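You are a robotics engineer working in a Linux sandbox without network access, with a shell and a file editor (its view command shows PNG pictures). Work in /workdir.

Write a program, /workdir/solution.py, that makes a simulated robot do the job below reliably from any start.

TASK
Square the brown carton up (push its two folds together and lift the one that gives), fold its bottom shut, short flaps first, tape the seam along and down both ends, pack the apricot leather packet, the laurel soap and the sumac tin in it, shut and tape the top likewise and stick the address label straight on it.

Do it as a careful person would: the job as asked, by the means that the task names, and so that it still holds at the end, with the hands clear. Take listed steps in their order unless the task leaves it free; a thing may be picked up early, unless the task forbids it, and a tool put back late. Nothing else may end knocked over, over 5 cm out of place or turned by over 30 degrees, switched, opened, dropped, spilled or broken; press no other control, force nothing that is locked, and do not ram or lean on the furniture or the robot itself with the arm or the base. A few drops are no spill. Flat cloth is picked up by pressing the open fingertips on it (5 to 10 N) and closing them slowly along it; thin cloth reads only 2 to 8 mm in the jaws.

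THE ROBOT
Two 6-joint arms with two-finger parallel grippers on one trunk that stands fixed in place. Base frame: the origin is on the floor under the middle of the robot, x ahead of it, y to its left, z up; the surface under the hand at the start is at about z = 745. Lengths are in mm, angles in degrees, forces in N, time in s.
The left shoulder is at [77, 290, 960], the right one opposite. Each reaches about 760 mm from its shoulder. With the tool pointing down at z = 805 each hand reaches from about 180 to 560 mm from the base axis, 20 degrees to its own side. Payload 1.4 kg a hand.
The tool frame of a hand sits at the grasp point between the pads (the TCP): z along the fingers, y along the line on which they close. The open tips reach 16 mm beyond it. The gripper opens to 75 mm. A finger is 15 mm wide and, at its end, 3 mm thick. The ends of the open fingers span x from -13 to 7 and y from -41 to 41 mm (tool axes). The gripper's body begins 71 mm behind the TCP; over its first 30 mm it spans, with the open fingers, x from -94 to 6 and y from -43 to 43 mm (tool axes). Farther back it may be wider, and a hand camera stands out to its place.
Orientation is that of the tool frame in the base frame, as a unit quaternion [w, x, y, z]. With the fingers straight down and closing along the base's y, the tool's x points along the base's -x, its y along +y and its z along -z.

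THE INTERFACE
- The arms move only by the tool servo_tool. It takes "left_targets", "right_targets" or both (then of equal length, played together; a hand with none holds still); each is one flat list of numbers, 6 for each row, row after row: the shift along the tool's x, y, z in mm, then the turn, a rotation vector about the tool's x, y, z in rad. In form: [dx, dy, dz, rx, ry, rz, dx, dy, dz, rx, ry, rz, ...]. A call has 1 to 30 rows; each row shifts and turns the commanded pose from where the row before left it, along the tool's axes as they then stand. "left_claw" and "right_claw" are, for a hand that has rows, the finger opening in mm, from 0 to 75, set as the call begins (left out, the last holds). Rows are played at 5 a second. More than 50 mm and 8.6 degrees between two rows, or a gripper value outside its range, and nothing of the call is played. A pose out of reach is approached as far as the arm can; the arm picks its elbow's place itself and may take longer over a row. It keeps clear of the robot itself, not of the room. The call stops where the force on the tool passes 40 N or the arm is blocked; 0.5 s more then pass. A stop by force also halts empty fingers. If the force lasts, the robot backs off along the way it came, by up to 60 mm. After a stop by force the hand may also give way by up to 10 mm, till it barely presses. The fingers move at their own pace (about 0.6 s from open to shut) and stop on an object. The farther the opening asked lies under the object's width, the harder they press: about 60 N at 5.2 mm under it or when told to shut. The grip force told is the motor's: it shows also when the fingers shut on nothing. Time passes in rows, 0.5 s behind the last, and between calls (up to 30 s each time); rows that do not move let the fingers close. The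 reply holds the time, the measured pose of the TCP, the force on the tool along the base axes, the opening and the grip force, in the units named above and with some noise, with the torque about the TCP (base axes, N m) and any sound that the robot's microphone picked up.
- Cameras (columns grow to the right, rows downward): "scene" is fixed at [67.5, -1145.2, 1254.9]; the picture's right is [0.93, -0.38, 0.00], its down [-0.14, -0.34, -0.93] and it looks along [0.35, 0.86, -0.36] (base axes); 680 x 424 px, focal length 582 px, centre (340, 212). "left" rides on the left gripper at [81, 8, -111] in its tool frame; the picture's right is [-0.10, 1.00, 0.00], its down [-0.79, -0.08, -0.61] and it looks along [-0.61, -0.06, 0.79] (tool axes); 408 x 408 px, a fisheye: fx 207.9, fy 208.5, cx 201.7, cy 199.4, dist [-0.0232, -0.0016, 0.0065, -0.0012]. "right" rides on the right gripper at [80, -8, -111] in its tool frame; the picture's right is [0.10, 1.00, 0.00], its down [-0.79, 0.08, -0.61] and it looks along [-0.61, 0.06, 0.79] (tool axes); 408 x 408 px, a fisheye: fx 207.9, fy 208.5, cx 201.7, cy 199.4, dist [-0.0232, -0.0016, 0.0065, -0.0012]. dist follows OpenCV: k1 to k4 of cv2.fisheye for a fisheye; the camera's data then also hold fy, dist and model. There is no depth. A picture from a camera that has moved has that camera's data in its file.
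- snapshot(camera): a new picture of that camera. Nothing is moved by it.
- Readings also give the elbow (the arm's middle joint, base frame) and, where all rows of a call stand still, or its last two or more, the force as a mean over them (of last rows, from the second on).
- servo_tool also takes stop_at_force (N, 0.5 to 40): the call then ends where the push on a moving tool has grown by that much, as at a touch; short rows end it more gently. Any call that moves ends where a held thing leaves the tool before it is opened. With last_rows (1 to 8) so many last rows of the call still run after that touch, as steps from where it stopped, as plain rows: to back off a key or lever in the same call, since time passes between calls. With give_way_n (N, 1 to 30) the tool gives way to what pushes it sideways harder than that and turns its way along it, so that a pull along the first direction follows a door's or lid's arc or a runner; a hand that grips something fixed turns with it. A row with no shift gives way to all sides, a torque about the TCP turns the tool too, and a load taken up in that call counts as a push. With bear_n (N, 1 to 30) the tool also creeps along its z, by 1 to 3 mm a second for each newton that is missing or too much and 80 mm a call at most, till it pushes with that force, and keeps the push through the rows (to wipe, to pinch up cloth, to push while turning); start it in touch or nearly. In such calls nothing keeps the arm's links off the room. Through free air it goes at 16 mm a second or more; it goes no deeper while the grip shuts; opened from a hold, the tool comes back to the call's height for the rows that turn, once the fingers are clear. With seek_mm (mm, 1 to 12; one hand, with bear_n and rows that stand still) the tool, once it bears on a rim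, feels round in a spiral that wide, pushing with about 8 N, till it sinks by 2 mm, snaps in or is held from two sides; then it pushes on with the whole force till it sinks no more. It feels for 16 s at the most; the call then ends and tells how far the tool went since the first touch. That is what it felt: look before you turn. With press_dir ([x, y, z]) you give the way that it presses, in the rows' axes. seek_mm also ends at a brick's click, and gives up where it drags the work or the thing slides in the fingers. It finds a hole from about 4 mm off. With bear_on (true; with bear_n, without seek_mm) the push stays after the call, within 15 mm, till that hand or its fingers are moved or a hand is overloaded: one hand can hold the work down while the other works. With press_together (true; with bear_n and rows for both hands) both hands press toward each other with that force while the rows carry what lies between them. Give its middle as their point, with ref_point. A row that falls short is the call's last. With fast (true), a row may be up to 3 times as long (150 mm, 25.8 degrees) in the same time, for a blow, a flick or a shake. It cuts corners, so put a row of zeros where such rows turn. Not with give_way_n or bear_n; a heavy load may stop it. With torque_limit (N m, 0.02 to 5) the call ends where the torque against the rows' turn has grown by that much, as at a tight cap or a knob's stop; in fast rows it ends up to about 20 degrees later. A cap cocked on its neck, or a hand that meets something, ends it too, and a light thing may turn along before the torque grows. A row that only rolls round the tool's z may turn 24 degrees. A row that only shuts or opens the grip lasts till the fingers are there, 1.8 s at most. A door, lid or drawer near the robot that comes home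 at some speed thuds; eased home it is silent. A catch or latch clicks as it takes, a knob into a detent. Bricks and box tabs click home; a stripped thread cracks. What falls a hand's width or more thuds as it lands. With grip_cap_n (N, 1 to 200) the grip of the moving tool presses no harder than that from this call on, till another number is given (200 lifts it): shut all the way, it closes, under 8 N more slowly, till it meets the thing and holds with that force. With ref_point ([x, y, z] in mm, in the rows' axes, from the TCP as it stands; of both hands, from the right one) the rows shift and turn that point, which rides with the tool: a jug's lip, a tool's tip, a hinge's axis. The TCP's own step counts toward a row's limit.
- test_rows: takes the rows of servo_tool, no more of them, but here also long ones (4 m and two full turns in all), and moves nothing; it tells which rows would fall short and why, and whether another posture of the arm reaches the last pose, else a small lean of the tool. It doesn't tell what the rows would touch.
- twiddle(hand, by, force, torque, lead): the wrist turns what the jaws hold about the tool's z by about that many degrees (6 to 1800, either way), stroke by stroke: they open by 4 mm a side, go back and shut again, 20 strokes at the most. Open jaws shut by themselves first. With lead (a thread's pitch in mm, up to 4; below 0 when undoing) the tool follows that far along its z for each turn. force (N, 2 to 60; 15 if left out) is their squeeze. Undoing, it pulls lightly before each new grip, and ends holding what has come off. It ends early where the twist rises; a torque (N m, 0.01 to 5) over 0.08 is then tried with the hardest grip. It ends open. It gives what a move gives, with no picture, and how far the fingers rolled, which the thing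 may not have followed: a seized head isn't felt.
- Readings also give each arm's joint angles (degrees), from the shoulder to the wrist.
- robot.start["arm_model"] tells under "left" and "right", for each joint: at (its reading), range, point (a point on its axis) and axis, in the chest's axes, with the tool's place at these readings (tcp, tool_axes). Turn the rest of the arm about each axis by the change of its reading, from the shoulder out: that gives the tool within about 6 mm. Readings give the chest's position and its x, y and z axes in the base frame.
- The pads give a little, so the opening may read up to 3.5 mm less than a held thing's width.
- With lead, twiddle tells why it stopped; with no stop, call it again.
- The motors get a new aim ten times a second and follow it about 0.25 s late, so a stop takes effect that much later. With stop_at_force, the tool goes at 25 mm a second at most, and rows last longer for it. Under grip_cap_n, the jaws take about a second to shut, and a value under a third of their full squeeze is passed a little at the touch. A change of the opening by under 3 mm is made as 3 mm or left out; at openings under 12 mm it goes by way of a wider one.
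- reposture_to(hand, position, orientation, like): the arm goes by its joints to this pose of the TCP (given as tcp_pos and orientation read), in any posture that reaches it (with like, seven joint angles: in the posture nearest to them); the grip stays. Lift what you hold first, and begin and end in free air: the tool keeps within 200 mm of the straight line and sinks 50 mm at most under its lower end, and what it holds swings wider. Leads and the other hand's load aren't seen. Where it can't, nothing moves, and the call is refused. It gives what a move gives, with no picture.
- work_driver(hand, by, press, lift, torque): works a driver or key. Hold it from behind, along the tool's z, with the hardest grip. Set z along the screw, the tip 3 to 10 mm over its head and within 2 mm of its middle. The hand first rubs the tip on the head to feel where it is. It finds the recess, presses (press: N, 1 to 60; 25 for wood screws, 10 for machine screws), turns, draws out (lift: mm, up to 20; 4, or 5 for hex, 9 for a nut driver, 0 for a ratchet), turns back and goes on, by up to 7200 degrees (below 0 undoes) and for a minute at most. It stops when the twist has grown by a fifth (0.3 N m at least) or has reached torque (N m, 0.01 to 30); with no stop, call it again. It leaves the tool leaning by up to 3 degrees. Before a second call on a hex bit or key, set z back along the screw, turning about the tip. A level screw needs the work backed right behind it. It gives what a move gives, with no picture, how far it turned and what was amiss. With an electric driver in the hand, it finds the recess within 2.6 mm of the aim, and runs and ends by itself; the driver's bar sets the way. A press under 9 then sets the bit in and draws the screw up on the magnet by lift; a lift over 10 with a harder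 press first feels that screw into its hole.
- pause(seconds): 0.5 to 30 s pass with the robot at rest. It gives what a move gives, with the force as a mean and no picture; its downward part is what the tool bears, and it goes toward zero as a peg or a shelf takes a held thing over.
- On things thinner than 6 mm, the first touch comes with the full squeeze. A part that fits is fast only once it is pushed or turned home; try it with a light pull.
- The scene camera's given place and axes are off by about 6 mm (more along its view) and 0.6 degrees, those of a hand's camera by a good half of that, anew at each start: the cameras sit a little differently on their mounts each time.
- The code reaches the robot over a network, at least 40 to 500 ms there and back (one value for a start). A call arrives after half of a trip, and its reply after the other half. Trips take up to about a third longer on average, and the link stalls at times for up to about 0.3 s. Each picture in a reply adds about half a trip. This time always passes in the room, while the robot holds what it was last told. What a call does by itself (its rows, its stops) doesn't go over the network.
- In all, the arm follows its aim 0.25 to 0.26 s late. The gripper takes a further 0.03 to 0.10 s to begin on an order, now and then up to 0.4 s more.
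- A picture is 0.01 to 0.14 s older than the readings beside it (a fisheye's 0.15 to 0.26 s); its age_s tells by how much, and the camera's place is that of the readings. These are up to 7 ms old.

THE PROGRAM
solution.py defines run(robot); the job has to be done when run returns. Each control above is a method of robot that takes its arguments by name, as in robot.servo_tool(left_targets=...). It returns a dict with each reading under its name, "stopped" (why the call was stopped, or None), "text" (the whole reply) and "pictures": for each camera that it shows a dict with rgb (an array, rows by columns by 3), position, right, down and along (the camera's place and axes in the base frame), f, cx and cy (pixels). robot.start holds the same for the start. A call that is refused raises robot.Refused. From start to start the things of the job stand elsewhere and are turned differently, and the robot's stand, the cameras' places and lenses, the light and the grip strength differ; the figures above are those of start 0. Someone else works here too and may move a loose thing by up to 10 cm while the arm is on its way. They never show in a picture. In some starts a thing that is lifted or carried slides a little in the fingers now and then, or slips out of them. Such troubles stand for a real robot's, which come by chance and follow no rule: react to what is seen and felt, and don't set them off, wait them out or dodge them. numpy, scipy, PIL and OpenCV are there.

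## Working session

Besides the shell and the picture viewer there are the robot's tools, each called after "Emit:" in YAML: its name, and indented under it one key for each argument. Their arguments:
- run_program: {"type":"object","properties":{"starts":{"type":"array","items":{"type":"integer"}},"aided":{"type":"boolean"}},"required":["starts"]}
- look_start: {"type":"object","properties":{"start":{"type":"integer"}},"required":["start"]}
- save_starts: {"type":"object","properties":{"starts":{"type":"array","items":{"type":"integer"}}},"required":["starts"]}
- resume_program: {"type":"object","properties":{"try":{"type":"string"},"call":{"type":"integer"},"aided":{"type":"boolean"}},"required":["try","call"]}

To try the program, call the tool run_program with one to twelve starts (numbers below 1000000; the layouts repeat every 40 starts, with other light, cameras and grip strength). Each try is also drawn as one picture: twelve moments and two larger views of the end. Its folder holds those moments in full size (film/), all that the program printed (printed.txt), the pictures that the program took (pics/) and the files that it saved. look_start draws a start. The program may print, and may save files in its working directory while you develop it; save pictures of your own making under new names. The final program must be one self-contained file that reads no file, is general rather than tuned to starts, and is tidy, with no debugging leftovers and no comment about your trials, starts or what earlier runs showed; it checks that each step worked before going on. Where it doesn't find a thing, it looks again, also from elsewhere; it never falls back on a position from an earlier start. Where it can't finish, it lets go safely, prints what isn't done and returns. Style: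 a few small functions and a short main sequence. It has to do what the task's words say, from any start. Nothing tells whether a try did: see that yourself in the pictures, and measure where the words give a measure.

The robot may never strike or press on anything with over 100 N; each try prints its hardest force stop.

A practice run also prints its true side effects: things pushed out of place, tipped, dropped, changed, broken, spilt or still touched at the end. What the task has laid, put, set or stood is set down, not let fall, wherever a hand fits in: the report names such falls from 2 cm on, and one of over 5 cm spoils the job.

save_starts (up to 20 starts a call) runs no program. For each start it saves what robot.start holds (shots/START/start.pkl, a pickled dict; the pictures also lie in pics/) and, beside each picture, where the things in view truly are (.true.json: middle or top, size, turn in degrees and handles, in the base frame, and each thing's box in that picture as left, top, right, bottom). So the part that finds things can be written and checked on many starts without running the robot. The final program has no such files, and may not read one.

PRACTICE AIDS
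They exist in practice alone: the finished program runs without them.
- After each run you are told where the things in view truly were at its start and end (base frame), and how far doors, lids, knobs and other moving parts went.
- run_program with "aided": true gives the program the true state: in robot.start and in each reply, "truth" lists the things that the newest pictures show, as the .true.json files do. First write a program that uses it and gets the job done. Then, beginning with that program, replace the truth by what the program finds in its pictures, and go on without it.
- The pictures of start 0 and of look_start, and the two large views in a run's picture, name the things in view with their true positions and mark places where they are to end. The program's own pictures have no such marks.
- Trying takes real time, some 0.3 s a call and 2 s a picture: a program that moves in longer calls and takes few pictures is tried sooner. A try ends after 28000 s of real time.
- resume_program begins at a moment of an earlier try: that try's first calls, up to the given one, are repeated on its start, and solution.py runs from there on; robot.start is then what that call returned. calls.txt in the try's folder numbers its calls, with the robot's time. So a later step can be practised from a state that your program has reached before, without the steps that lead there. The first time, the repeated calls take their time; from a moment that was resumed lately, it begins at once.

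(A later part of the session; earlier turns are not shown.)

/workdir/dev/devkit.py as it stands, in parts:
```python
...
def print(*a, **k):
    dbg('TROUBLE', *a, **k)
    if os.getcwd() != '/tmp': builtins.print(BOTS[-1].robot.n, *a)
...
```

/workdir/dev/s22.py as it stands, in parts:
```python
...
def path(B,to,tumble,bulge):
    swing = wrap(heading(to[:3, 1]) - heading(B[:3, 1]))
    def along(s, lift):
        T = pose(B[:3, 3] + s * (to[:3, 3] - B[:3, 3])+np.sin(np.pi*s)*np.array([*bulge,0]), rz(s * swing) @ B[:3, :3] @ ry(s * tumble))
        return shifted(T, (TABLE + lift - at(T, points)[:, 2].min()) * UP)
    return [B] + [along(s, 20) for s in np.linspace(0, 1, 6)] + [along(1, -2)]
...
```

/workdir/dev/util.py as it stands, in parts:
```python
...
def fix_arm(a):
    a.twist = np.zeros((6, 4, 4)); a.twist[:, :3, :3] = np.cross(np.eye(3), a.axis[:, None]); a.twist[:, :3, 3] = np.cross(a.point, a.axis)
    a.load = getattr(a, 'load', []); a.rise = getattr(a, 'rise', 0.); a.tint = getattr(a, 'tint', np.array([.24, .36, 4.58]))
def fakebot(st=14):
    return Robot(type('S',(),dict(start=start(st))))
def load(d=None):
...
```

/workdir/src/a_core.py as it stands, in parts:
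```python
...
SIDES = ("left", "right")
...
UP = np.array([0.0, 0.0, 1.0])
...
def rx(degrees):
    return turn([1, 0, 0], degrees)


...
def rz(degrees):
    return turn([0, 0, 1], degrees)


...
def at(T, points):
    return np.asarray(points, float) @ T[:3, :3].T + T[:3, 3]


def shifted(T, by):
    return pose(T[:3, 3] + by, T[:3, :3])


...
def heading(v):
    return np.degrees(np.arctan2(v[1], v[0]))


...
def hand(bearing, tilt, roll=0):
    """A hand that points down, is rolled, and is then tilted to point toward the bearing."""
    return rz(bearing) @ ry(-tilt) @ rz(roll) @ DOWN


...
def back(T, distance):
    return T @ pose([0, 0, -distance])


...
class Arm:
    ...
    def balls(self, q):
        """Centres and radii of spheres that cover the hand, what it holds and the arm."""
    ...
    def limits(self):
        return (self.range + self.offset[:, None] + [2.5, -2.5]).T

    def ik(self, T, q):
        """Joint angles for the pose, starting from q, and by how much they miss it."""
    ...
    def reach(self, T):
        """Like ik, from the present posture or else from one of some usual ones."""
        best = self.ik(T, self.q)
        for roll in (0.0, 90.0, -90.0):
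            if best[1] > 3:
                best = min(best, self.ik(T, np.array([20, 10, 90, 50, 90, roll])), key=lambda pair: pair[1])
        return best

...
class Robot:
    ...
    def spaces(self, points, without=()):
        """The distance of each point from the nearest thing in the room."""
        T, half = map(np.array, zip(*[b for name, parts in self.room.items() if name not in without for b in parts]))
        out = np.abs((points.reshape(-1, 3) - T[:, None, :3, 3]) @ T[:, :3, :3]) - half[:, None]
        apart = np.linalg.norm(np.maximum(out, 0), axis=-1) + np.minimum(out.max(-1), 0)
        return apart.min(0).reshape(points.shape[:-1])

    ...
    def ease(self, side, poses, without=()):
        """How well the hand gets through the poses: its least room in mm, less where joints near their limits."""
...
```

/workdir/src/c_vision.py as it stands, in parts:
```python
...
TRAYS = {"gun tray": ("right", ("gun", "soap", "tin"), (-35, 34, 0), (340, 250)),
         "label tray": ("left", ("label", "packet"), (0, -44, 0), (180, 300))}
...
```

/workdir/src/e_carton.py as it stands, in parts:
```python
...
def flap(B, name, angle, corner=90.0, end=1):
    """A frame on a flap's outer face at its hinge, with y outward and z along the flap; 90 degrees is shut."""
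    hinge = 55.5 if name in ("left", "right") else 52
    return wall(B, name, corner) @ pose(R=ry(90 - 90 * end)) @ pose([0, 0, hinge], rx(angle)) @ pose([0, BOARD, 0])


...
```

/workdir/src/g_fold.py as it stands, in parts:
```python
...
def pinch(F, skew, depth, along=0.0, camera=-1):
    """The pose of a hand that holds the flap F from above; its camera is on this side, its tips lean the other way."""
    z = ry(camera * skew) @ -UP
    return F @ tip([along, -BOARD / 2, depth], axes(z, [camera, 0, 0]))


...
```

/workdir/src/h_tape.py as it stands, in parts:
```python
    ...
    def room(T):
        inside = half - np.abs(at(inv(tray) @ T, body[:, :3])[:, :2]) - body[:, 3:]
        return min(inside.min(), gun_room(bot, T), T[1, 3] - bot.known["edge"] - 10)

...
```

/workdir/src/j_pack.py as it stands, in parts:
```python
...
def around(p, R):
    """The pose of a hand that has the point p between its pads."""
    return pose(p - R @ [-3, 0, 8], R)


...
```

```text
truly, at the start (base frame, mm): apricot leather packet middle [354.0, 259.0, 760.0], turned -79.0 degrees; brown carton inside top [401.0, -6.0, 823.0], turned -103.0 degrees; laurel soap middle [389.0, -330.0, 766.0], turned -92.0 degrees; sumac tin middle [488.0, -339.0, 763.0], turned -96.0 degrees; address label middle [490.0, 286.0, 825.0], turned -79.0 degrees; brown carton left bottom flap middle [370.0, 38.0, 753.0], turned to 0.0 degrees (shut 90.0, open 0.0); brown carton front bottom flap middle [358.0, 4.0, 747.0], turned to 0.0 degrees (shut 90.0, open 0.0); brown carton back bottom flap middle [325.0, -142.0, 756.0], turned to 0.0 degrees (shut 90.0, open 0.0); brown carton right bottom flap middle [321.0, -177.0, 749.0], turned to -0.0 degrees (shut 90.0, open 0.0); brown carton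 left wall middle [457.0, 18.0, 753.0], turned to 2.0 degrees (shut 90.0, open 0.0); brown carton back wall middle [416.0, -163.0, 756.0], turned to 178.0 degrees (shut 90.0, open 0.0); brown carton right wall middle [408.0, -197.0, 749.0], turned to 2.0 degrees (shut 90.0, open 0.0); label tray middle [448.0, 277.0, 751.0], turned -79.0 degrees; brown carton left top flap middle [545.0, -2.0, 753.0], turned to 0.0 degrees (shut 90.0, open 0.0); brown carton back top flap middle [508.0, -184.0, 756.0], turned to 0.0 degrees (shut 90.0, open 0.0); brown carton front top flap middle [541.0, -38.0, 747.0], turned to 0.0 degrees (shut 90.0, open 0.0)
truly, at the end (base frame, mm): brown carton middle [489.0, -129.0, 802.0], turned -165.0 degrees; address label middle [456.0, -18.0, 860.0], turned -77.0 degrees; red tape gun middle [436.0, -466.0, 779.0], turned -6.0 degrees; label feeder middle [522.0, 292.0, 787.0], turned -79.0 degrees; tape gun tray middle [445.0, -420.0, 751.0], turned -96.0 degrees; label tray middle [448.0, 277.0, 751.0], turned -79.0 degrees; balcony door left sash middle [589.0, 541.0, 1107.0], slid to 0.0 (shut 0.0, open 600.0); brown carton front top flap middle [479.0, -92.0, 858.0], turned to 90.4 degrees (shut 90.0, open 0.0); brown carton right top flap middle [394.0, -74.0, 850.0], turned to 96.0 degrees (shut 90.0, open 0.0); brown carton right wall middle [358.0, -85.0, 802.0], turned to 87.4 degrees (shut 90.0, open 0.0); brown carton back top flap middle [453.0, -20.0, 858.0], turned to 90.5 degrees (shut 90.0, open 0.0); brown carton left top flap middle [538.0, -38.0, 850.0], turned to 96.5 degrees (shut 90.0, open 0.0); brown carton back wall middle [443.0, 17.0, 802.0], turned to 92.6 degrees (shut 90.0, open 0.0); brown carton left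 wall middle [574.0, -27.0, 802.0], turned to 87.4 degrees (shut 90.0, open 0.0)
truly, parts that move: brown carton left bottom flap turns from 90 (shut) to 0 (open) degrees: 0 at the start, 0 to 157 on the way, 89.7 at the end; brown carton front bottom flap turns from 90 (shut) to 0 (open) degrees: 0 at the start, 0 to 90.5 on the way, 90 at the end; brown carton back bottom flap turns from 90 (shut) to 0 (open) degrees: 0 at the start, -61.7 to 90.5 on the way, 90 at the end; brown carton right bottom flap turns from 90 (shut) to 0 (open) degrees: -0 at the start, -0.1 to 160.1 on the way, 89.7 at the end; brown carton left wall turns from 90 (shut) to 0 (open) degrees: 2 at the start, 2 to 135 on the way, 87.4 at the end; brown carton back wall turns from 90 (shut) to 0 (open) degrees: 178 at the start, 45 to 178 on the way, 92.6 at the end; brown carton right wall turns from 90 (shut) to 0 (open) degrees: 2 at the start, 2 to 135 on the way, 87.4 at the end; brown carton left top flap turns from 90 (shut) to 0 (open) degrees: 0 at the start, -2.7 to 158.7 on the way, 96.5 at the end
776 Done.

start 1127: the program ran to its end; ended at 1977 s after 784 calls; force stops 0; side effects: none; picture: runs/097_start1127/film.png
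truly, at the start (base frame, mm): apricot leather packet middle [354.0, 422.0, 760.0], turned 172.0 degrees; brown carton inside top [398.0, -18.0, 823.0], turned -90.0 degrees; laurel soap middle [422.0, -321.0, 766.0], turned -85.0 degrees; sumac tin middle [522.0, -317.0, 763.0], turned -89.0 degrees; address label middle [335.0, 285.0, 825.0], turned 172.0 degrees; brown carton back bottom flap middle [354.0, -168.0, 756.0], turned to 0.0 degrees (shut 90.0, open 0.0); brown carton left bottom flap middle [357.0, 17.0, 753.0], turned to 0.0 degrees (shut 90.0, open 0.0); label feeder middle [331.0, 253.0, 787.0], turned 172.0 degrees; brown carton back wall middle [448.0, -167.0, 756.0], turned to 178.0 degrees (shut 90.0, open 0.0); brown carton front bottom flap middle [353.0, -18.0, 747.0], turned to 0.0 degrees (shut 90.0, open 0.0); brown carton left wall middle [447.0, 18.0, 753.0], turned to 2.0 degrees (shut 90.0, open 0.0); brown carton back top flap middle [542.0, -167.0, 756.0], turned to 0.0 degrees (shut 90.0, open 0.0); label tray middle [341.0, 328.0, 751.0], turned 172.0 degrees; brown carton left top flap middle [537.0, 18.0, 753.0], turned to 0.0 degrees (shut 90.0, open 0.0); brown carton front top flap middle [541.0, -17.0, 747.0], turned to 0.0 degrees (shut 90.0, open 0.0); tape gun tray middle [488.0, -403.0, 751.0], turned -89.0 degrees
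truly, at the end (base frame, mm): brown carton middle [483.0, -126.0, 802.0], turned -165.0 degrees; address label middle [444.0, -16.0, 861.0], turned 107.0 degrees; label feeder middle [332.0, 253.0, 787.0], turned 169.0 degrees; label tray middle [343.0, 327.0, 751.0], turned 172.0 degrees; red tape gun middle [486.0, -451.0, 779.0], turned 0.0 degrees; tape gun tray middle [489.0, -403.0, 751.0], turned -89.0 degrees; balcony door left sash middle [589.0, 591.0, 1107.0], slid to 0.0 (shut 0.0, open 600.0); brown carton front top flap middle [474.0, -89.0, 858.0], turned to 90.5 degrees (shut 90.0, open 0.0); brown carton right top flap middle [389.0, -70.0, 850.0], turned to 95.9 degrees (shut 90.0, open 0.0); brown carton right wall middle [352.0, -81.0, 802.0], turned to 87.5 degrees (shut 90.0, open 0.0); brown carton back top flap middle [448.0, -16.0, 858.0], turned to 90.5 degrees (shut 90.0, open 0.0); brown carton left top flap middle [533.0, -35.0, 847.0], turned to 101.5 degrees (shut 90.0, open 0.0); brown carton back wall middle [438.0, 21.0, 802.0], turned to 92.5 degrees (shut 90.0, open 0.0); brown carton left wall middle [569.0, -24.0, 802.0], turned to 87.5 degrees (shut 90.0, open 0.0)
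truly, parts that move: brown carton back bottom flap turns from 90 (shut) to 0 (open) degrees: 0 at the start, -59.2 to 90.6 on the way, 90 at the end; brown carton left bottom flap turns from 90 (shut) to 0 (open) degrees: 0 at the start, 0 to 153 on the way, 89.7 at the end; brown carton back wall turns from 90 (shut) to 0 (open) degrees: 178 at the start, 45 to 178 on the way, 92.5 at the end; brown carton front bottom flap turns from 90 (shut) to 0 (open) degrees: 0 at the start, 0 to 90.4 on the way, 90 at the end; brown carton left wall turns from 90 (shut) to 0 (open) degrees: 2 at the start, 2 to 135 on the way, 87.5 at the end; brown carton back top flap turns from 90 (shut) to 0 (open) degrees: 0 at the start, -7.9 to 90.5 on the way, 90.5 at the end; brown carton left top flap turns from 90 (shut) to 0 (open) degrees: 0 at the start, -2.9 to 166.6 on the way, 101.5 at the end; brown carton front top flap turns from 90 (shut) to 0 (open) degrees: 0 at the start, -0.6 to 90.6 on the way, 90.5 at the end
784 Done.

start 1129: the program ran to its end; ended at 2419 s after 972 calls; force stops 0; side effects: none; picture: runs/097_start1129/film.png
truly, at the start (base frame, mm): apricot leather packet middle [500.0, 422.0, 760.0], turned -72.0 degrees; brown carton inside top [479.0, 140.0, 823.0], turned -89.0 degrees; laurel soap middle [572.0, -366.0, 766.0], turned 92.0 degrees; sumac tin middle [472.0, -364.0, 763.0], turned 88.0 degrees; address label middle [632.0, 465.0, 825.0], turned -72.0 degrees; red tape gun middle [513.0, -236.0, 779.0], turned 178.0 degrees; tape gun tray middle [510.0, -280.0, 751.0], turned 88.0 degrees; label tray middle [591.0, 452.0, 751.0], turned -72.0 degrees
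truly, at the end (base frame, mm): brown carton middle [460.0, -23.0, 802.0], turned -161.0 degrees; address label middle [414.0, 82.0, 860.0], turned -72.0 degrees; red tape gun middle [507.0, -239.0, 779.0], turned 180.0 degrees; tape gun tray middle [507.0, -280.0, 751.0], turned 90.0 degrees; brown carton back wall middle [404.0, 120.0, 802.0], turned to 92.5 degrees (shut 90.0, open 0.0); brown carton back top flap middle [416.0, 84.0, 858.0], turned to 90.5 degrees (shut 90.0, open 0.0); label tray middle [591.0, 452.0, 751.0], turned -72.0 degrees; brown carton left top flap middle [503.0, 71.0, 849.0], turned to 98.1 degrees (shut 90.0, open 0.0); label feeder middle [663.0, 475.0, 787.0], turned -72.0 degrees; brown carton right top flap middle [362.0, 26.0, 849.0], turned to 98.3 degrees (shut 90.0, open 0.0); brown carton left wall middle [538.0, 85.0, 802.0], turned to 87.5 degrees (shut 90.0, open 0.0); brown carton front top flap middle [448.0, 13.0, 858.0], turned to 90.4 degrees (shut 90.0, open 0.0); brown carton right wall middle [326.0, 12.0, 802.0], turned to 87.5 degrees (shut 90.0, open 0.0); balcony door left sash middle [639.0, 691.0, 1107.0], slid to 0.0 (shut 0.0, open 600.0)
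truly, parts that move: brown carton back bottom flap turns from 90 (shut) to 0 (open) degrees: 0 at the start, -59.1 to 90.5 on the way, 90 at the end; brown carton front bottom flap turns from 90 (shut) to 0 (open) degrees: 0 at the start, 0 to 90.5 on the way, 90 at the end; brown carton right bottom flap turns from 90 (shut) to 0 (open) degrees: -0 at the start, -0 to 160.3 on the way, 89.7 at the end; brown carton left bottom flap turns from 90 (shut) to 0 (open) degrees: 0 at the start, 0 to 156 on the way, 89.7 at the end; brown carton back wall turns from 90 (shut) to 0 (open) degrees: 178 at the start, 45 to 178 on the way, 92.5 at the end; brown carton left wall turns from 90 (shut) to 0 (open) degrees: 2 at the start, 2 to 135 on the way, 87.5 at the end; brown carton back top flap turns from 90 (shut) to 0 (open) degrees: 0 at the start, -38.6 to 90.5 on the way, 90.5 at the end; brown carton front top flap turns from 90 (shut) to 0 (open) degrees: 0 at the start, -37.4 to 90.5 on the way, 90.4 at the end
972 Done.

start 1132: the program ran to its end; ended at 1962 s after 826 calls; force stops 0; side effects: none; picture: runs/097_start1132/film.png
truly, at the start (base frame, mm): apricot leather packet middle [453.0, 384.0, 760.0], turned -163.0 degrees; brown carton inside top [454.0, -32.0, 823.0], turned -87.0 degrees; laurel soap middle [398.0, -347.0, 766.0], turned -82.0 degrees; sumac tin middle [498.0, -338.0, 763.0], turned -86.0 degrees; address label middle [492.0, 252.0, 825.0], turned -163.0 degrees; brown carton back bottom flap middle [417.0, -184.0, 756.0], turned to 0.0 degrees (shut 90.0, open 0.0); brown carton right bottom flap middle [423.0, -219.0, 749.0], turned to -0.0 degrees (shut 90.0, open 0.0); brown carton left bottom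 flap middle [412.0, 1.0, 753.0], turned to 0.0 degrees (shut 90.0, open 0.0); brown carton front bottom flap middle [410.0, -34.0, 747.0], turned to 0.0 degrees (shut 90.0, open 0.0); brown carton back wall middle [511.0, -179.0, 756.0], turned to 178.0 degrees (shut 90.0, open 0.0); brown carton right wall middle [513.0, -214.0, 749.0], turned to 2.0 degrees (shut 90.0, open 0.0); label feeder middle [502.0, 220.0, 787.0], turned -163.0 degrees; brown carton left wall middle [502.0, 6.0, 753.0], turned to 2.0 degrees (shut 90.0, open 0.0); label tray middle [480.0, 293.0, 751.0], turned -163.0 degrees; tape gun tray middle [469.0, -425.0, 751.0], turned -86.0 degrees; brown carton back top flap middle [605.0, -174.0, 756.0], turned to 0.0 degrees (shut 90.0, open 0.0)
truly, at the end (base frame, mm): brown carton middle [486.0, -136.0, 802.0], turned -167.0 degrees; address label middle [450.0, -22.0, 860.0], turned 103.0 degrees; red tape gun middle [462.0, -468.0, 779.0], turned 3.0 degrees; tape gun tray middle [463.0, -424.0, 751.0], turned -86.0 degrees; label tray middle [480.0, 293.0, 751.0], turned -163.0 degrees; label feeder middle [502.0, 220.0, 787.0], turned -163.0 degrees; balcony door left sash middle [589.0, 541.0, 1107.0], slid to 0.0 (shut 0.0, open 600.0); brown carton front top flap middle [477.0, -98.0, 858.0], turned to 90.5 degrees (shut 90.0, open 0.0); brown carton right top flap middle [393.0, -77.0, 850.0], turned to 95.5 degrees (shut 90.0, open 0.0); brown carton right wall middle [356.0, -87.0, 802.0], turned to 87.4 degrees (shut 90.0, open 0.0); brown carton back top flap middle [453.0, -25.0, 858.0], turned to 90.4 degrees (shut 90.0, open 0.0); brown carton left top flap middle [538.0, -46.0, 848.0], turned to 99.5 degrees (shut 90.0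, open 0.0); brown carton back wall middle [445.0, 13.0, 802.0], turned to 92.6 degrees (shut 90.0, open 0.0); brown carton left wall middle [574.0, -36.0, 802.0], turned to 87.4 degrees (shut 90.0, open 0.0)
truly, parts that move: brown carton back bottom flap turns from 90 (shut) to 0 (open) degrees: 0 at the start, -60.9 to 90.6 on the way, 90 at the end; brown carton right bottom flap turns from 90 (shut) to 0 (open) degrees: -0 at the start, -0.1 to 163.7 on the way, 90 at the end; brown carton left bottom flap turns from 90 (shut) to 0 (open) degrees: 0 at the start, 0 to 155.1 on the way, 89.7 at the end; brown carton front bottom flap turns from 90 (shut) to 0 (open) degrees: 0 at the start, 0 to 90.4 on the way, 90 at the end; brown carton back wall turns from 90 (shut) to 0 (open) degrees: 178 at the start, 45 to 178 on the way, 92.6 at the end; brown carton right wall turns from 90 (shut) to 0 (open) degrees: 2 at the start, 2 to 135 on the way, 87.4 at the end; brown carton left wall turns from 90 (shut) to 0 (open) degrees: 2 at the start, 2 to 135 on the way, 87.4 at the end; brown carton back top flap turns from 90 (shut) to 0 (open) degrees: 0 at the start, -8.7 to 90.5 on the way, 90.4 at the end
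826 Done.

start 1135: the program ran to its end; ended at 1265 s after 461 calls; force stops 0; side effects: none; picture: runs/097_start1135/film.png
truly, at the start (base frame, mm): brown carton middle [443.0, -47.0, 747.0], turned -96.0 degrees; apricot leather packet middle [491.0, 377.0, 760.0], turned 176.0 degrees; brown carton inside top [393.0, -41.0, 823.0], turned -96.0 degrees; laurel soap middle [388.0, -364.0, 766.0], turned -92.0 degrees; sumac tin middle [487.0, -372.0, 763.0], turned -96.0 degrees; address label middle [481.0, 239.0, 825.0], turned 176.0 degrees; brown carton back bottom flap middle [333.0, -185.0, 756.0], turned to 0.0 degrees (shut 90.0, open 0.0); brown carton right bottom flap middle [333.0, -221.0, 749.0], turned to -0.0 degrees (shut 90.0, open 0.0); brown carton back wall middle [426.0, -196.0, 756.0], turned to 178.0 degrees (shut 90.0, open 0.0); brown carton front bottom flap middle [350.0, -36.0, 747.0], turned to 0.0 degrees (shut 90.0, open 0.0); brown carton right wall middle [422.0, -231.0, 749.0], turned to 2.0 degrees (shut 90.0, open 0.0); brown carton left bottom flap middle [357.0, -2.0, 753.0], turned to 0.0 degrees (shut 90.0, open 0.0); brown carton left wall middle [447.0, -12.0, 753.0], turned to 2.0 degrees (shut 90.0, open 0.0); brown carton back top flap middle [519.0, -206.0, 756.0], turned to 0.0 degrees (shut 90.0, open 0.0); balcony door left sash middle [589.0, 541.0, 1107.0], slid to 0.0 (shut 0.0, open 600.0); brown carton right top flap middle [512.0, -241.0, 749.0], turned to -0.0 degrees (shut 90.0, open 0.0)
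truly, at the end (base frame, mm): brown carton middle [455.0, -100.0, 858.0], turned 94.0 degrees; apricot leather packet middle [491.0, 377.0, 760.0], turned 176.0 degrees; laurel soap middle [388.0, -364.0, 766.0], turned -92.0 degrees; sumac tin middle [487.0, -372.0, 763.0], turned -96.0 degrees; address label middle [481.0, 239.0, 825.0], turned 176.0 degrees; red tape gun middle [438.0, -500.0, 779.0], turned -7.0 degrees; tape gun tray middle [444.0, -453.0, 751.0], turned -96.0 degrees; brown carton front top flap middle [362.0, -106.0, 858.0], turned to 1.4 degrees (shut 90.0, open 0.0); label tray middle [484.0, 282.0, 751.0], turned 176.0 degrees; label feeder middle [479.0, 206.0, 787.0], turned 176.0 degrees; balcony door left sash middle [589.0, 541.0, 1107.0], slid to 0.0 (shut 0.0, open 600.0); brown carton left top flap middle [360.0, -35.0, 971.0], turned to -0.8 degrees (shut 90.0, open 0.0); brown carton left wall middle [450.0, -28.0, 970.0], turned to 87.4 degrees (shut 90.0, open 0.0); brown carton front bottom flap middle [508.0, -57.0, 860.0], turned to 90.3 degrees (shut 90.0, open 0.0); brown carton back top flap middle [350.0, 47.0, 859.0], turned to -1.2 degrees (shut 90.0, open 0.0); brown carton back wall middle [444.0, 54.0, 859.0], turned to 92.6 degrees (shut 90.0, open 0.0)
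truly, parts that move: brown carton back bottom flap turns from 90 (shut) to 0 (open) degrees: 0 at the start, -62.3 to 90.6 on the way, 90.5 at the end; brown carton right bottom flap turns from 90 (shut) to 0 (open) degrees: -0 at the start, -0.1 to 162.7 on the way, 98 at the end; brown carton back wall turns from 90 (shut) to 0 (open) degrees: 178 at the start, 45 to 178 on the way, 92.6 at the end; brown carton front bottom flap turns from 90 (shut) to 0 (open) degrees: 0 at the start, 0 to 90.4 on the way, 90.3 at the end; brown carton right wall turns from 90 (shut) to 0 (open) degrees: 2 at the start, 2 to 135 on the way, 87.4 at the end; brown carton left bottom flap turns from 90 (shut) to 0 (open) degrees: 0 at the start, 0 to 152.6 on the way, 91.8 at the end; brown carton left wall turns from 90 (shut) to 0 (open) degrees: 2 at the start, 2 to 135 on the way, 87.4 at the end; brown carton back top flap turns from 90 (shut) to 0 (open) degrees: 0 at the start, -1.2 to 2.4 on the way, -1.2 at the end
386 set_upright: the left hand has no room to work
405 set_upright: the left hand has no room to work
422 set_upright: the left hand has no room to work
439 set_upright: the left hand has no room to work
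448 GAVE UP set_upright
461 Not done: turning it over; packing it; folding its top shut; taping its top; sticking the label on

start 1138: the program ran to its end; ended at 1248 s after 562 calls; force stops 0; side effects: gift soap was dropped, not set down; laurel soap was let fall 12 cm into its place; picture: runs/097_start1138/film.png
truly, at the start (base frame, mm): apricot leather packet middle [364.0, 280.0, 760.0], turned -90.0 degrees; brown carton inside top [400.0, 2.0, 823.0], turned -90.0 degrees; laurel soap middle [399.0, -299.0, 766.0], turned -88.0 degrees; sumac tin middle [499.0, -301.0, 763.0], turned -92.0 degrees; address label middle [502.0, 279.0, 825.0], turned -90.0 degrees; brown carton back bottom flap middle [356.0, -147.0, 756.0], turned to 0.0 degrees (shut 90.0, open 0.0); brown carton front bottom flap middle [356.0, 2.0, 747.0], turned to 0.0 degrees (shut 90.0, open 0.0); brown carton left bottom flap middle [360.0, 38.0, 753.0], turned to 0.0 degrees (shut 90.0, open 0.0); brown carton back wall middle [450.0, -148.0, 756.0], turned to 178.0 degrees (shut 90.0, open 0.0); brown carton left wall middle [450.0, 38.0, 753.0], turned to 2.0 degrees (shut 90.0, open 0.0); brown carton back top flap middle [544.0, -148.0, 756.0], turned to 0.0 degrees (shut 90.0, open 0.0); brown carton right top flap middle [540.0, -183.0, 749.0], turned to -0.0 degrees (shut 90.0, open 0.0); label tray middle [459.0, 279.0, 751.0], turned -90.0 degrees; brown carton left top flap middle [540.0, 37.0, 753.0], turned to 0.0 degrees (shut 90.0, open 0.0); label feeder middle [535.0, 279.0, 787.0], turned -90.0 degrees; tape gun tray middle [461.0, -385.0, 751.0], turned -92.0 degrees
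truly, at the end (base frame, mm): brown carton middle [458.0, -140.0, 802.0], turned -166.0 degrees; apricot leather packet middle [446.0, -97.0, 763.0], turned -165.0 degrees; laurel soap middle [449.0, -297.0, 766.0], turned -84.0 degrees; sumac tin middle [500.0, -301.0, 763.0], turned -92.0 degrees; red tape gun middle [456.0, -431.0, 779.0], turned -2.0 degrees; brown carton front top flap middle [458.0, -139.0, 896.0], turned to 1.4 degrees (shut 90.0, open 0.0); tape gun tray middle [461.0, -385.0, 751.0], turned -92.0 degrees; label feeder middle [535.0, 279.0, 787.0], turned -90.0 degrees; label tray middle [459.0, 279.0, 751.0], turned -90.0 degrees; balcony door left sash middle [589.0, 541.0, 1107.0], slid to 0.0 (shut 0.0, open 600.0); brown carton right top flap middle [330.0, -93.0, 892.0], turned to 1.3 degrees (shut 90.0, open 0.0); brown carton right wall middle [329.0, -93.0, 802.0], turned to 88.1 degrees (shut 90.0, open 0.0); brown carton front bottom flap middle [449.0, -103.0, 747.0], turned to 90.4 degrees (shut 90.0, open 0.0); brown carton right bottom flap middle [365.0, -83.0, 751.0], turned to 90.3 degrees (shut 90.0, open 0.0); brown carton left top flap middle [545.0, -39.0, 892.0], turned to 1.1 degrees (shut 90.0, open 0.0); brown carton back top flap middle [416.0, 7.0, 896.0], turned to 1.1 degrees (shut 90.0, open 0.0)
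truly, parts that move: brown carton back bottom flap turns from 90 (shut) to 0 (open) degrees: 0 at the start, -58.3 to 90.6 on the way, 90.4 at the end; brown carton front bottom flap turns from 90 (shut) to 0 (open) degrees: 0 at the start, 0 to 90.5 on the way, 90.4 at the end; brown carton left bottom flap turns from 90 (shut) to 0 (open) degrees: 0 at the start, 0 to 153.6 on the way, 90.5 at the end; brown carton back wall turns from 90 (shut) to 0 (open) degrees: 178 at the start, 45 to 178 on the way, 91.9 at the end; brown carton left wall turns from 90 (shut) to 0 (open) degrees: 2 at the start, 2 to 135 on the way, 88.1 at the end; brown carton back top flap turns from 90 (shut) to 0 (open) degrees: 0 at the start, -1.3 to 3 on the way, 1.1 at the end; brown carton right top flap turns from 90 (shut) to 0 (open) degrees: -0 at the start, -0 to 1.3 on the way, 1.3 at the end; brown carton left top flap turns from 90 (shut) to 0 (open) degrees: 0 at the start, 0 to 1.5 on the way, 1.1 at the end
453 what the right hand held has slipped out
474 pack: the right hand has no room to work
496 pack: the right hand has no room to work
518 pack: the right hand has no room to work
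540 pack: the right hand has no room to work
549 GAVE UP pack
562 Not done: packing it; folding its top shut; taping its top; sticking the label on

start 1145: the program ran to its end; ended at 1866 s after 782 calls; force stops 0; side effects: none; picture: runs/097_start1145/film.png
truly, at the start (base frame, mm): apricot leather packet middle [547.0, 269.0, 760.0], turned 81.0 degrees; brown carton inside top [370.0, -49.0, 823.0], turned -80.0 degrees; laurel soap middle [353.0, -368.0, 766.0], turned -92.0 degrees; sumac tin middle [452.0, -376.0, 763.0], turned -96.0 degrees; address label middle [411.0, 290.0, 825.0], turned 81.0 degrees; brown carton back bottom flap middle [353.0, -205.0, 756.0], turned to 0.0 degrees (shut 90.0, open 0.0); brown carton left bottom flap middle [324.0, -22.0, 753.0], turned to 0.0 degrees (shut 90.0, open 0.0); brown carton front bottom flap middle [326.0, -57.0, 747.0], turned to 0.0 degrees (shut 90.0, open 0.0); brown carton right bottom flap middle [363.0, -238.0, 749.0], turned to -0.0 degrees (shut 90.0, open 0.0); brown carton back wall middle [445.0, -188.0, 756.0], turned to 178.0 degrees (shut 90.0, open 0.0); brown carton left wall middle [412.0, -6.0, 753.0], turned to 2.0 degrees (shut 90.0, open 0.0); brown carton right wall middle [452.0, -223.0, 749.0], turned to 2.0 degrees (shut 90.0, open 0.0); label feeder middle [379.0, 295.0, 787.0], turned 81.0 degrees; brown carton back top flap middle [538.0, -171.0, 756.0], turned to 0.0 degrees (shut 90.0, open 0.0); brown carton left top flap middle [501.0, 10.0, 753.0], turned to 0.0 degrees (shut 90.0, open 0.0); brown carton front top flap middle [511.0, -24.0, 747.0], turned to 0.0 degrees (shut 90.0, open 0.0)
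truly, at the end (base frame, mm): brown carton middle [482.0, -126.0, 802.0], turned -164.0 degrees; address label middle [444.0, -16.0, 860.0], turned -75.0 degrees; label feeder middle [379.0, 295.0, 787.0], turned 81.0 degrees; red tape gun middle [403.0, -501.0, 779.0], turned -6.0 degrees; tape gun tray middle [410.0, -457.0, 751.0], turned -96.0 degrees; label tray middle [454.0, 284.0, 751.0], turned 81.0 degrees; balcony door left sash middle [589.0, 541.0, 1107.0], slid to 0.0 (shut 0.0, open 600.0); brown carton front top flap middle [472.0, -89.0, 858.0], turned to 90.5 degrees (shut 90.0, open 0.0); brown carton right top flap middle [387.0, -71.0, 851.0], turned to 95.4 degrees (shut 90.0, open 0.0); brown carton right wall middle [350.0, -83.0, 802.0], turned to 87.5 degrees (shut 90.0, open 0.0); brown carton back top flap middle [445.0, -16.0, 858.0], turned to 90.5 degrees (shut 90.0, open 0.0); brown carton left top flap middle [530.0, -34.0, 848.0], turned to 98.7 degrees (shut 90.0, open 0.0); brown carton back wall middle [434.0, 20.0, 802.0], turned to 92.5 degrees (shut 90.0, open 0.0); brown carton left wall middle [566.0, -22.0, 802.0], turned to 87.5 degrees (shut 90.0, open 0.0)
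truly, parts that move: brown carton back bottom flap turns from 90 (shut) to 0 (open) degrees: 0 at the start, -59.5 to 90.6 on the way, 90 at the end; brown carton left bottom flap turns from 90 (shut) to 0 (open) degrees: 0 at the start, 0 to 158.6 on the way, 89.7 at the end; brown carton front bottom flap turns from 90 (shut) to 0 (open) degrees: 0 at the start, 0 to 90.5 on the way, 90 at the end; brown carton right bottom flap turns from 90 (shut) to 0 (open) degrees: -0 at the start, -0.1 to 163.7 on the way, 90 at the end; brown carton back wall turns from 90 (shut) to 0 (open) degrees: 178 at the start, 45 to 178 on the way, 92.5 at the end; brown carton left wall turns from 90 (shut) to 0 (open) degrees: 2 at the start, 2 to 135 on the way, 87.5 at the end; brown carton right wall turns from 90 (shut) to 0 (open) degrees: 2 at the start, 2 to 135 on the way, 87.5 at the end; brown carton back top flap turns from 90 (shut) to 0 (open) degrees: 0 at the start, -8 to 90.5 on the way, 90.5 at the end
782 Done.

start 1150: the program ran to its end; ended at 2422 s after 992 calls; force stops 0; side effects: none; picture: runs/097_start1150/film.png
truly, at the start (base frame, mm): apricot leather packet middle [456.0, 301.0, 760.0], turned -94.0 degrees; brown carton inside top [345.0, -15.0, 823.0], turned -79.0 degrees; laurel soap middle [374.0, -352.0, 766.0], turned -79.0 degrees; sumac tin middle [473.0, -338.0, 763.0], turned -83.0 degrees; address label middle [594.0, 292.0, 825.0], turned -94.0 degrees; brown carton back bottom flap middle [329.0, -171.0, 756.0], turned to 0.0 degrees (shut 90.0, open 0.0); brown carton right bottom flap middle [340.0, -205.0, 749.0], turned to -0.0 degrees (shut 90.0, open 0.0); brown carton left bottom flap middle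 [299.0, 12.0, 753.0], turned to 0.0 degrees (shut 90.0, open 0.0); brown carton back wall middle [421.0, -154.0, 756.0], turned to 178.0 degrees (shut 90.0, open 0.0); brown carton left wall middle [387.0, 28.0, 753.0], turned to 2.0 degrees (shut 90.0, open 0.0); brown carton right wall middle [428.0, -188.0, 749.0], turned to 2.0 degrees (shut 90.0, open 0.0); brown carton front bottom flap middle [301.0, -24.0, 747.0], turned to 0.0 degrees (shut 90.0, open 0.0); brown carton left top flap middle [475.0, 45.0, 753.0], turned to 0.0 degrees (shut 90.0, open 0.0); brown carton back top flap middle [514.0, -136.0, 756.0], turned to 0.0 degrees (shut 90.0, open 0.0); brown carton right top flap middle [516.0, -171.0, 749.0], turned to -0.0 degrees (shut 90.0, open 0.0); label tray middle [551.0, 295.0, 751.0], turned -94.0 degrees
truly, at the end (base frame, mm): brown carton middle [470.0, -120.0, 802.0], turned -162.0 degrees; address label middle [431.0, -10.0, 861.0], turned -70.0 degrees; red tape gun middle [452.0, -468.0, 779.0], turned 6.0 degrees; tape gun tray middle [450.0, -427.0, 751.0], turned -83.0 degrees; balcony door left sash middle [589.0, 541.0, 1107.0], slid to 0.0 (shut 0.0, open 600.0); brown carton front top flap middle [458.0, -83.0, 858.0], turned to 90.5 degrees (shut 90.0, open 0.0); label tray middle [551.0, 295.0, 751.0], turned -94.0 degrees; brown carton right top flap middle [372.0, -69.0, 851.0], turned to 94.3 degrees (shut 90.0, open 0.0); brown carton right wall middle [336.0, -83.0, 802.0], turned to 87.5 degrees (shut 90.0, open 0.0); label feeder middle [627.0, 290.0, 787.0], turned -94.0 degrees; brown carton back top flap middle [428.0, -12.0, 858.0], turned to 90.4 degrees (shut 90.0, open 0.0); brown carton left top flap middle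 [514.0, -26.0, 848.0], turned to 99.2 degrees (shut 90.0, open 0.0); brown carton back wall middle [416.0, 24.0, 802.0], turned to 92.5 degrees (shut 90.0, open 0.0); brown carton left wall middle [549.0, -13.0, 802.0], turned to 87.5 degrees (shut 90.0, open 0.0)
truly, parts that move: brown carton back bottom flap turns from 90 (shut) to 0 (open) degrees: 0 at the start, -60.4 to 90.6 on the way, 90 at the end; brown carton right bottom flap turns from 90 (shut) to 0 (open) degrees: -0 at the start, -0.1 to 169.9 on the way, 90 at the end; brown carton left bottom flap turns from 90 (shut) to 0 (open) degrees: 0 at the start, 0 to 155.4 on the way, 89.7 at the end; brown carton back wall turns from 90 (shut) to 0 (open) degrees: 178 at the start, 45 to 178 on the way, 92.5 at the end; brown carton left wall turns from 90 (shut) to 0 (open) degrees: 2 at the start, 2 to 135 on the way, 87.5 at the end; brown carton right wall turns from 90 (shut) to 0 (open) degrees: 2 at the start, 2 to 135 on the way, 87.5 at the end; brown carton front bottom flap turns from 90 (shut) to 0 (open) degrees: 0 at the start, 0 to 90.5 on the way, 90 at the end; brown carton left top flap turns from 90 (shut) to 0 (open) degrees: 0 at the start, -3.5 to 163 on the way, 99.2 at the end
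370 tape: the tape does not run down both ends
428 tape: no tape is laid on the far end
992 Done.

start 1159: the program ran to its end; ended at 1779 s after 824 calls; force stops 0; side effects: none; picture: runs/097_start1159/film.png
truly, at the start (base frame, mm): apricot leather packet middle [642.0, 292.0, 760.0], turned 90.0 degrees; brown carton inside top [399.0, -34.0, 823.0], turned -96.0 degrees; laurel soap middle [355.0, -367.0, 766.0], turned -85.0 degrees; sumac tin middle [455.0, -362.0, 763.0], turned -89.0 degrees; address label middle [504.0, 292.0, 825.0], turned 90.0 degrees; brown carton back bottom flap middle [339.0, -178.0, 756.0], turned to 0.0 degrees (shut 90.0, open 0.0); brown carton right bottom flap middle [340.0, -214.0, 749.0], turned to -0.0 degrees (shut 90.0, open 0.0); brown carton back wall middle [433.0, -188.0, 756.0], turned to 178.0 degrees (shut 90.0, open 0.0); brown carton left bottom flap middle [362.0, 5.0, 753.0], turned to 0.0 degrees (shut 90.0, open 0.0); brown carton front bottom flap middle [355.0, -29.0, 747.0], turned to 0.0 degrees (shut 90.0, open 0.0); brown carton right wall middle [429.0, -223.0, 749.0], turned to 2.0 degrees (shut 90.0, open 0.0); brown carton left wall middle [452.0, -4.0, 753.0], turned to 2.0 degrees (shut 90.0, open 0.0); label feeder middle [471.0, 292.0, 787.0], turned 90.0 degrees; brown carton back top flap middle [526.0, -197.0, 756.0], turned to 0.0 degrees (shut 90.0, open 0.0); brown carton right top flap middle [519.0, -232.0, 749.0], turned to -0.0 degrees (shut 90.0, open 0.0); brown carton front top flap middle [541.0, -48.0, 747.0], turned to 0.0 degrees (shut 90.0, open 0.0)
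truly, at the end (base frame, mm): brown carton middle [469.0, -107.0, 802.0], turned -163.0 degrees; address label middle [427.0, 2.0, 860.0], turned 108.0 degrees; label feeder middle [477.0, 292.0, 787.0], turned 87.0 degrees; red tape gun middle [421.0, -494.0, 779.0], turned 0.0 degrees; tape gun tray middle [424.0, -448.0, 751.0], turned -89.0 degrees; balcony door left sash middle [589.0, 541.0, 1107.0], slid to 0.0 (shut 0.0, open 600.0); brown carton front top flap middle [458.0, -70.0, 858.0], turned to 90.5 degrees (shut 90.0, open 0.0); label tray middle [553.0, 288.0, 751.0], turned 87.0 degrees; brown carton right top flap middle [373.0, -54.0, 851.0], turned to 94.2 degrees (shut 90.0, open 0.0); brown carton right wall middle [337.0, -67.0, 802.0], turned to 87.5 degrees (shut 90.0, open 0.0); brown carton back top flap middle [429.0, 2.0, 858.0], turned to 90.4 degrees (shut 90.0, open 0.0); brown carton left top flap middle [515.0, -14.0, 848.0], turned to 98.7 degrees (shut 90.0, open 0.0); brown carton back wall middle [418.0, 38.0, 802.0], turned to 92.5 degrees (shut 90.0, open 0.0); brown carton left wall middle [551.0, -1.0, 802.0], turned to 87.5 degrees (shut 90.0, open 0.0); carton leaflet middle [758.0, -171.0, 878.0], turned -85.0 degrees
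truly, parts that move: brown carton back bottom flap turns from 90 (shut) to 0 (open) degrees: 0 at the start, -58.3 to 90.6 on the way, 90 at the end; brown carton right bottom flap turns from 90 (shut) to 0 (open) degrees: -0 at the start, -0 to 162.1 on the way, 89.9 at the end; brown carton back wall turns from 90 (shut) to 0 (open) degrees: 178 at the start, 45 to 178 on the way, 92.5 at the end; brown carton left bottom flap turns from 90 (shut) to 0 (open) degrees: 0 at the start, 0 to 156.5 on the way, 89.7 at the end; brown carton front bottom flap turns from 90 (shut) to 0 (open) degrees: 0 at the start, 0 to 90.5 on the way, 90 at the end; brown carton right wall turns from 90 (shut) to 0 (open) degrees: 2 at the start, 2 to 135 on the way, 87.5 at the end; brown carton left wall turns from 90 (shut) to 0 (open) degrees: 2 at the start, 2 to 135 on the way, 87.5 at the end; brown carton back top flap turns from 90 (shut) to 0 (open) degrees: 0 at the start, -7.9 to 90.4 on the way, 90.4 at the end
824 Done.
```

```bash
cd /workdir/runs; awk '/checkpoint 9_/,0' 097_start1135/dev.txt | cut -c1-230 | head -14; echo; awk '/checkpoint 11_/,0' 097_start1138/dev.txt | cut -c1-230 | sed -n 11,30p; cd ../dev; python3 - <<'E'
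from util import *
R=[]
for p in sorted(glob.glob('/workdir/runs/09[03457]_*')):
    f=p+'/ck_10_lay_on_end.pkl'
    if os.path.exists(f):
        B=pickle.load(open(f,'rb'))['known']['box']; R.append([*B[:2,3],heading(B[:3,1])-90])
R=np.array(R); print(len(R),np.percentile(R,[0,3,10,50,90,97,100],axis=0).T)
E
```

```text
checkpoint 9_tape at call 362
362  l [ 381.  370. 1002.] e[1. 2. 0.] a0 P[ 0.5 -0.3 -1.4] w75 r [ 378. -369.  999.] e[-2. -1. -3.] a1 P[-0.2  0.2  1.9] w50
     Bb90 C[ 394 -136  876]y15t90 e gun[ 438 -500  779]y-7t0
span [[-95.7  75.8  31.3]
 [-91.9 -77.5  31.1]]
373 up l [ 412.   49. 1017.] e[-2. -3.  1.] a1 P[-1.8 -7.   0.6] w67 r [ 375.  -99. 1013.] e[ 1.  1. -3.] a0 P[1.6 6.7 1.5] w68
     Bt-1 C[385 -92 921]y-11t89 Ft1
box [0.275, 0.201, 0.424, 0.283]
checkpoint 10_lay_on_end at call 386
386  l [ 343.   46. 1038.] e[-1.  2.  1.] a0 P[ 0.4 -0.4 -0.3] w67 r [ 332.  -90. 1034.] e[ 1. -0. -3.] a0 P[-0.5 -0.3  0.9] w67
     C[ 455 -100  858]y94t87 Lt-1 Rb98 Rt1
TROUBLE set_upright: the left hand has no room to work
['set_upright', 'choose']
387 trouble l [ 343.   46. 1038.] e[-1.  2.  1.] a0 P[ 0.4 -0.4 -0.3] w67 r [ 332.  -90. 1034.] e[ 1. -0. -3.] a0 P[-0.5 -0.3  0.9] w67

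soap [ 386.8 -303.   742.1] 92.0 1.15 0.64
soap [ 385.  -299.7  737.4] 92.0 1.23 0.73
451 gripped l [379. 369. 999.] e[-1.  0. -1.] a0 P[-0.2 -0.1  1.1] w61 r [ 382. -304.  771.] e[-2. -1.  1.] a0 P[0.2 0.2 0.4] w58
      soap[ 399 -302  766]y-88t0 Lb90 Rb90 acket[446 -97 763]y-165t0
  call 453 STOP stopped in row 4 (right hand): the held thing left the tool; the commanded pose is now the measured one
  call 453 heard: thud
TROUBLE what the right hand held has slipped out
soap inside 0
box [0.462]
soap [ 437.2 -300.7  741.3] 97.0 1.17 0.71
TROUBLE pack: the right hand has no room to work
['pack', 'pack_item', 'pick', 'grip_for', 'choose']
475 trouble l [380. 368. 999.] e[-0.  0. -1.] a0 P[-0.2 -0.1  0.7] w61 r [ 446. -262.  884.] e[-1.  1. -1.] a0 P[ 0.1 -0.2  0.7] w60
      soap[ 449 -297  766]y-84t0 aflet[ 795 -149  878]y-83t0 c tin[ 500 -301  763]y-92t0
box [0.45]
soap [ 437.2 -300.6  741.4] 96.0 1.13 0.69
TROUBLE pack: the right hand has no room to work
['pack', 'pack_item', 'pick', 'grip_for', 'choose']
497 trouble l [ 378.  367. 1001.] e[-2. -1.  1.] a0 P[ 0.2  0.1 -0.1] w61 r [ 447. -308.  884.] e[-0.  1. -1.] a1 P[ 0.1 -0.1 -0.9] w60
box [0.458, 0.451]
56 [[456.6 472.4 475.5 481.1 485.3 487.5 489.5]
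 [-50.8 -50.7 -50.  -48.4 -44.3 -43.4 -31.8]
 [-16.  -15.  -14.7 -14.  -12.4  -9.8   1.7]]
```

```bash
cd /workdir/dev; cat >> util.py <<'E'
def ckbot(path,st=14):
    bot=fakebot(st); d=pickle.load(open(glob.glob('/workdir/runs/'+path+'*.pkl')[0],'rb')); bot.room.update(d['room']); bot.known=d['known']
    for s in SIDES: bot.arm[s].__dict__.update(d['arms'][s]); fix_arm(bot.arm[s])
    return bot
def why(bot,side,poses):
    arm=bot.arm[side]; out=[]; q=None
    for T in poses:
        q,miss=arm.reach(T) if q is None else arm.ik(T,q)
        c,r=arm.balls(q[None]); d={n:int((bot.spaces(c,set(bot.room)-{n})-r).min()) for n in bot.room}
        lo,hi=arm.limits(); m=np.minimum(q-lo,hi-q)
        out.append((round(miss),{k:v for k,v in d.items() if v<12},int(m.argmin()),int(m.min())))
    return out
E
cat > s50.py <<'E'
from util import *
bot=ckbot('097_start1138/ck_13_put',18)
for n in ('soap','tin','gun'): print(n,bot.known[n][:3,3],heading(bot.known[n][:3,0]))
T=bot.known['soap']; R=[]
for slant, askew, tilt, about in itertools.product((0, 10, -10), (0, 18, -18), (0, 10, 20, 30), (0,180,90,270)):
    g = around(at(T, [0, 0, 17 + abs(slant) / 2]), T[:3, :3] @ rz(about + askew) @ rx(slant) @ hand(0, tilt))
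    w=[g, back(g, 50), back(g, 100)]; R.append((round(bot.ease('right',w,('soap',*TRAYS,'table'))),slant,askew,tilt,about,w))
R.sort(key=lambda r:-r[0])
for r in R[:4]: print(r[:5],why(bot,'right',r[5]))
bot=ckbot('097_start1135/ck_10_',15); K=bot.known; B=K['box']
h=lambda T,skew,al=20: pinch(flap(T,'left',K['upper'][2],K['corner']),skew,41,al)
print(why(bot,'left',[back(h(B,-12),48),h(B,-12)]))
for al in (20,-10,-40,50):
  print(al,[round(bot.ease('left',[shifted(back(h(B,s,al),48),100*UP),back(h(B,s,al),48)],('right',))) for s in (0,-12,-22,-32,-42)])
E
python3 s50.py; sed -n 132,197p ../src/a_core.py
```

```text
soap [ 437.3 -300.3  745. ] 95.94015600676431
tin [ 470.8 -301.9  745. ] 0.025462281118888142
gun [ 479.4 -423.7  745. ] -2.460420175041934
(-1, 10, -18, 10, 270) [(0, {'table': 8, 'tin': -1, 'gun tray': -3, 'gun': 6, 'soap': -7}, 3, 62), (0, {}, 3, 53), (0, {}, 3, 44)]
(-1, 10, -18, 20, 270) [(0, {'table': 8, 'tin': -1, 'gun tray': -3, 'gun': 10, 'soap': -8}, 2, 52), (0, {}, 2, 50), (0, {}, 2, 50)]
(-1, -10, 0, 10, 270) [(0, {'table': 8, 'tin': -1, 'gun tray': -3, 'soap': -7}, 3, 60), (0, {}, 3, 52), (0, {}, 3, 42)]
(-1, -10, 0, 20, 270) [(0, {'table': 8, 'tin': -1, 'gun tray': -3, 'soap': -7}, 2, 53), (0, {}, 2, 51), (0, {}, 2, 52)]
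[(0, {'trunk': -18}, 4, 13), (0, {}, 4, 20)]
20 [-79, -18, -23, -6, 8]
-10 [-110, -18, -23, -22, -2]
-40 [-136, -18, -23, -22, -15]
50 [-44, -18, -10, 19, 10]
class Arm:
    """Kinematics of one arm, with the difference between its motors and its links."""

    JOINTS = [0, 1, 3, 4, 5, 6]
    FLEX = np.array([0, 0.055, 0.055, 0.27, 0.44, 0])  # degrees per N m
    PLAY = np.array([0, 0, 0, 0.09, 0.08, 0])
    LAG = np.array([0.12, 0.04, 0.02, 0.02, 0.04, 0.05])  # of the links behind the motors
    GIVE = np.degrees(1 / np.array([80, 80, 80, 10, 10, 10]))  # of the motors, in degrees per N m
    DRAG = np.array([0.12, 0.4, 0.25, 0.25, 0.25, 0.18])  # by how many degrees friction holds each joint back
    FINGER = [(-1, 0, 10, 6), (-6, 1, -4, 10), (-10, 2, -22, 13), (-30, 3, -24, 11), (-15, 8, -46, 18),
              (-50, 4, -46, 15)]

    def __init__(self, start, side):
        model = start["arm_model"][side]
        self.side = side
        self.zero, self.range, self.point, self.axis = (
            np.array(model[key], float)[self.JOINTS] for key in ("at", "range", "point", "axis"))
        self.axis /= np.linalg.norm(self.axis, axis=1, keepdims=True)
        self.twist = np.zeros((6, 4, 4))
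        self.twist[:, :3, :3] = np.cross(np.eye(3), self.axis[:, None])
        self.twist[:, :3, 3] = np.cross(self.point, self.axis)
        self.tool = pose(model["tcp"], axes(model["tool_axes"][2], model["tool_axes"][0]))
        self.chest = pose(start["chest position"], axes(start["chest axes"][2], start["chest axes"][0]))
        self.offset = np.zeros(6)
        self.mount = np.zeros(6)
        self.rise = 0.0
        self.tint = np.zeros(3)
        self.carry()
        self.reread(start)

    def carry(self, thing=None, weight=0.0, centre=(0, 0, 0), contact=(0, 0, 0), load=()):
        """Tells what the hand holds: its weight, and in the tool's axes its centre, pushing point and spheres."""
        self.thing, self.weight, self.centre, self.contact, self.load = thing, weight, centre, contact, list(load)

    def chain(self, q):
        """The tool's pose, and a point and the direction of every joint's axis; q may hold many postures."""
        angles = np.radians(q - self.zero)[..., None, None]
        links = np.eye(4) + np.sin(angles) * self.twist + (1 - np.cos(angles)) * (self.twist @ self.twist)
        frames = [self.chest @ links[..., 0, :, :]]
        for i in range(1, 6):
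            frames.append(frames[-1] @ links[..., i, :, :])
        frames = np.stack(frames, -3)
        points = (frames[..., :3, :3] @ self.point[..., None])[..., 0] + frames[..., :3, 3]
        return frames[..., 5, :, :] @ self.tool, points, (frames[..., :3, :3] @ self.axis[..., None])[..., 0]

    def balls(self, q):
        """Centres and radii of spheres that cover the hand, what it holds and the arm."""
        F, p, dirs = self.chain(np.atleast_2d(q))
        hand = [(81, 8 if self.side == "left" else -8, -111, 23), (20, 0, -118, 10), (45, 0, -116, 10)]
        hand += [(-44, 0, z, 32) for z in (-100, -130, -166)]
        hand += [(x, y, -72, 24) for x in (-18, -45, -73) for y in (-21, 21)]
        hand += [(x, k * (self.width / 2 + y), z, r) for k in (-1, 1) for x, y, z, r in self.FINGER]
        hand = np.array(hand + self.load)
        centres = [hand[:, :3] @ F[:, :3, :3].transpose(0, 2, 1) + F[:, None, :3, 3], p[:, 4:5] + 10 * dirs[:, 4:5],
                   np.linspace(p[:, 3], p[:, 2], 7, axis=1), np.linspace(p[:, 2], p[:, 1], 6, axis=1)[:, :4]]
        return np.concatenate(centres, 1), np.r_[hand[:, 3], 36, 38, [35] * 6, [43] * 4]

    def hull(self, q):
        """Like balls, with the corners and motor housings that the servo keeps clear of the other arm."""
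        (F, p, dirs), (centres, radii) = self.chain(np.atleast_2d(q)), self.balls(q)
        corners = np.array(list(itertools.product((-10, -85), (-35, 35), (-61, -97))))
        bow = np.cross(p[:, 3] - p[:, 2], dirs[:, 2]) / 4.5
        more = [corners @ F[:, :3, :3].transpose(0, 2, 1) + F[:, None, :3, 3], p[:, 3:4], (p[:, 3:4] + p[:, 4:5]) / 2,
                p[:, 4:5] + [[-28], [30]] * dirs[:, 4:5], np.linspace(p[:, 3], p[:, 2] + bow, 6, axis=1)[:, 1:],
                p[:, 2:3] + [[-20], [20]] * dirs[:, 2:3]]
        return np.concatenate([centres, *more], 1), np.r_[radii, [10] * 8, 54, 42, 43, 43, [47] * 5, 50, 50]
```

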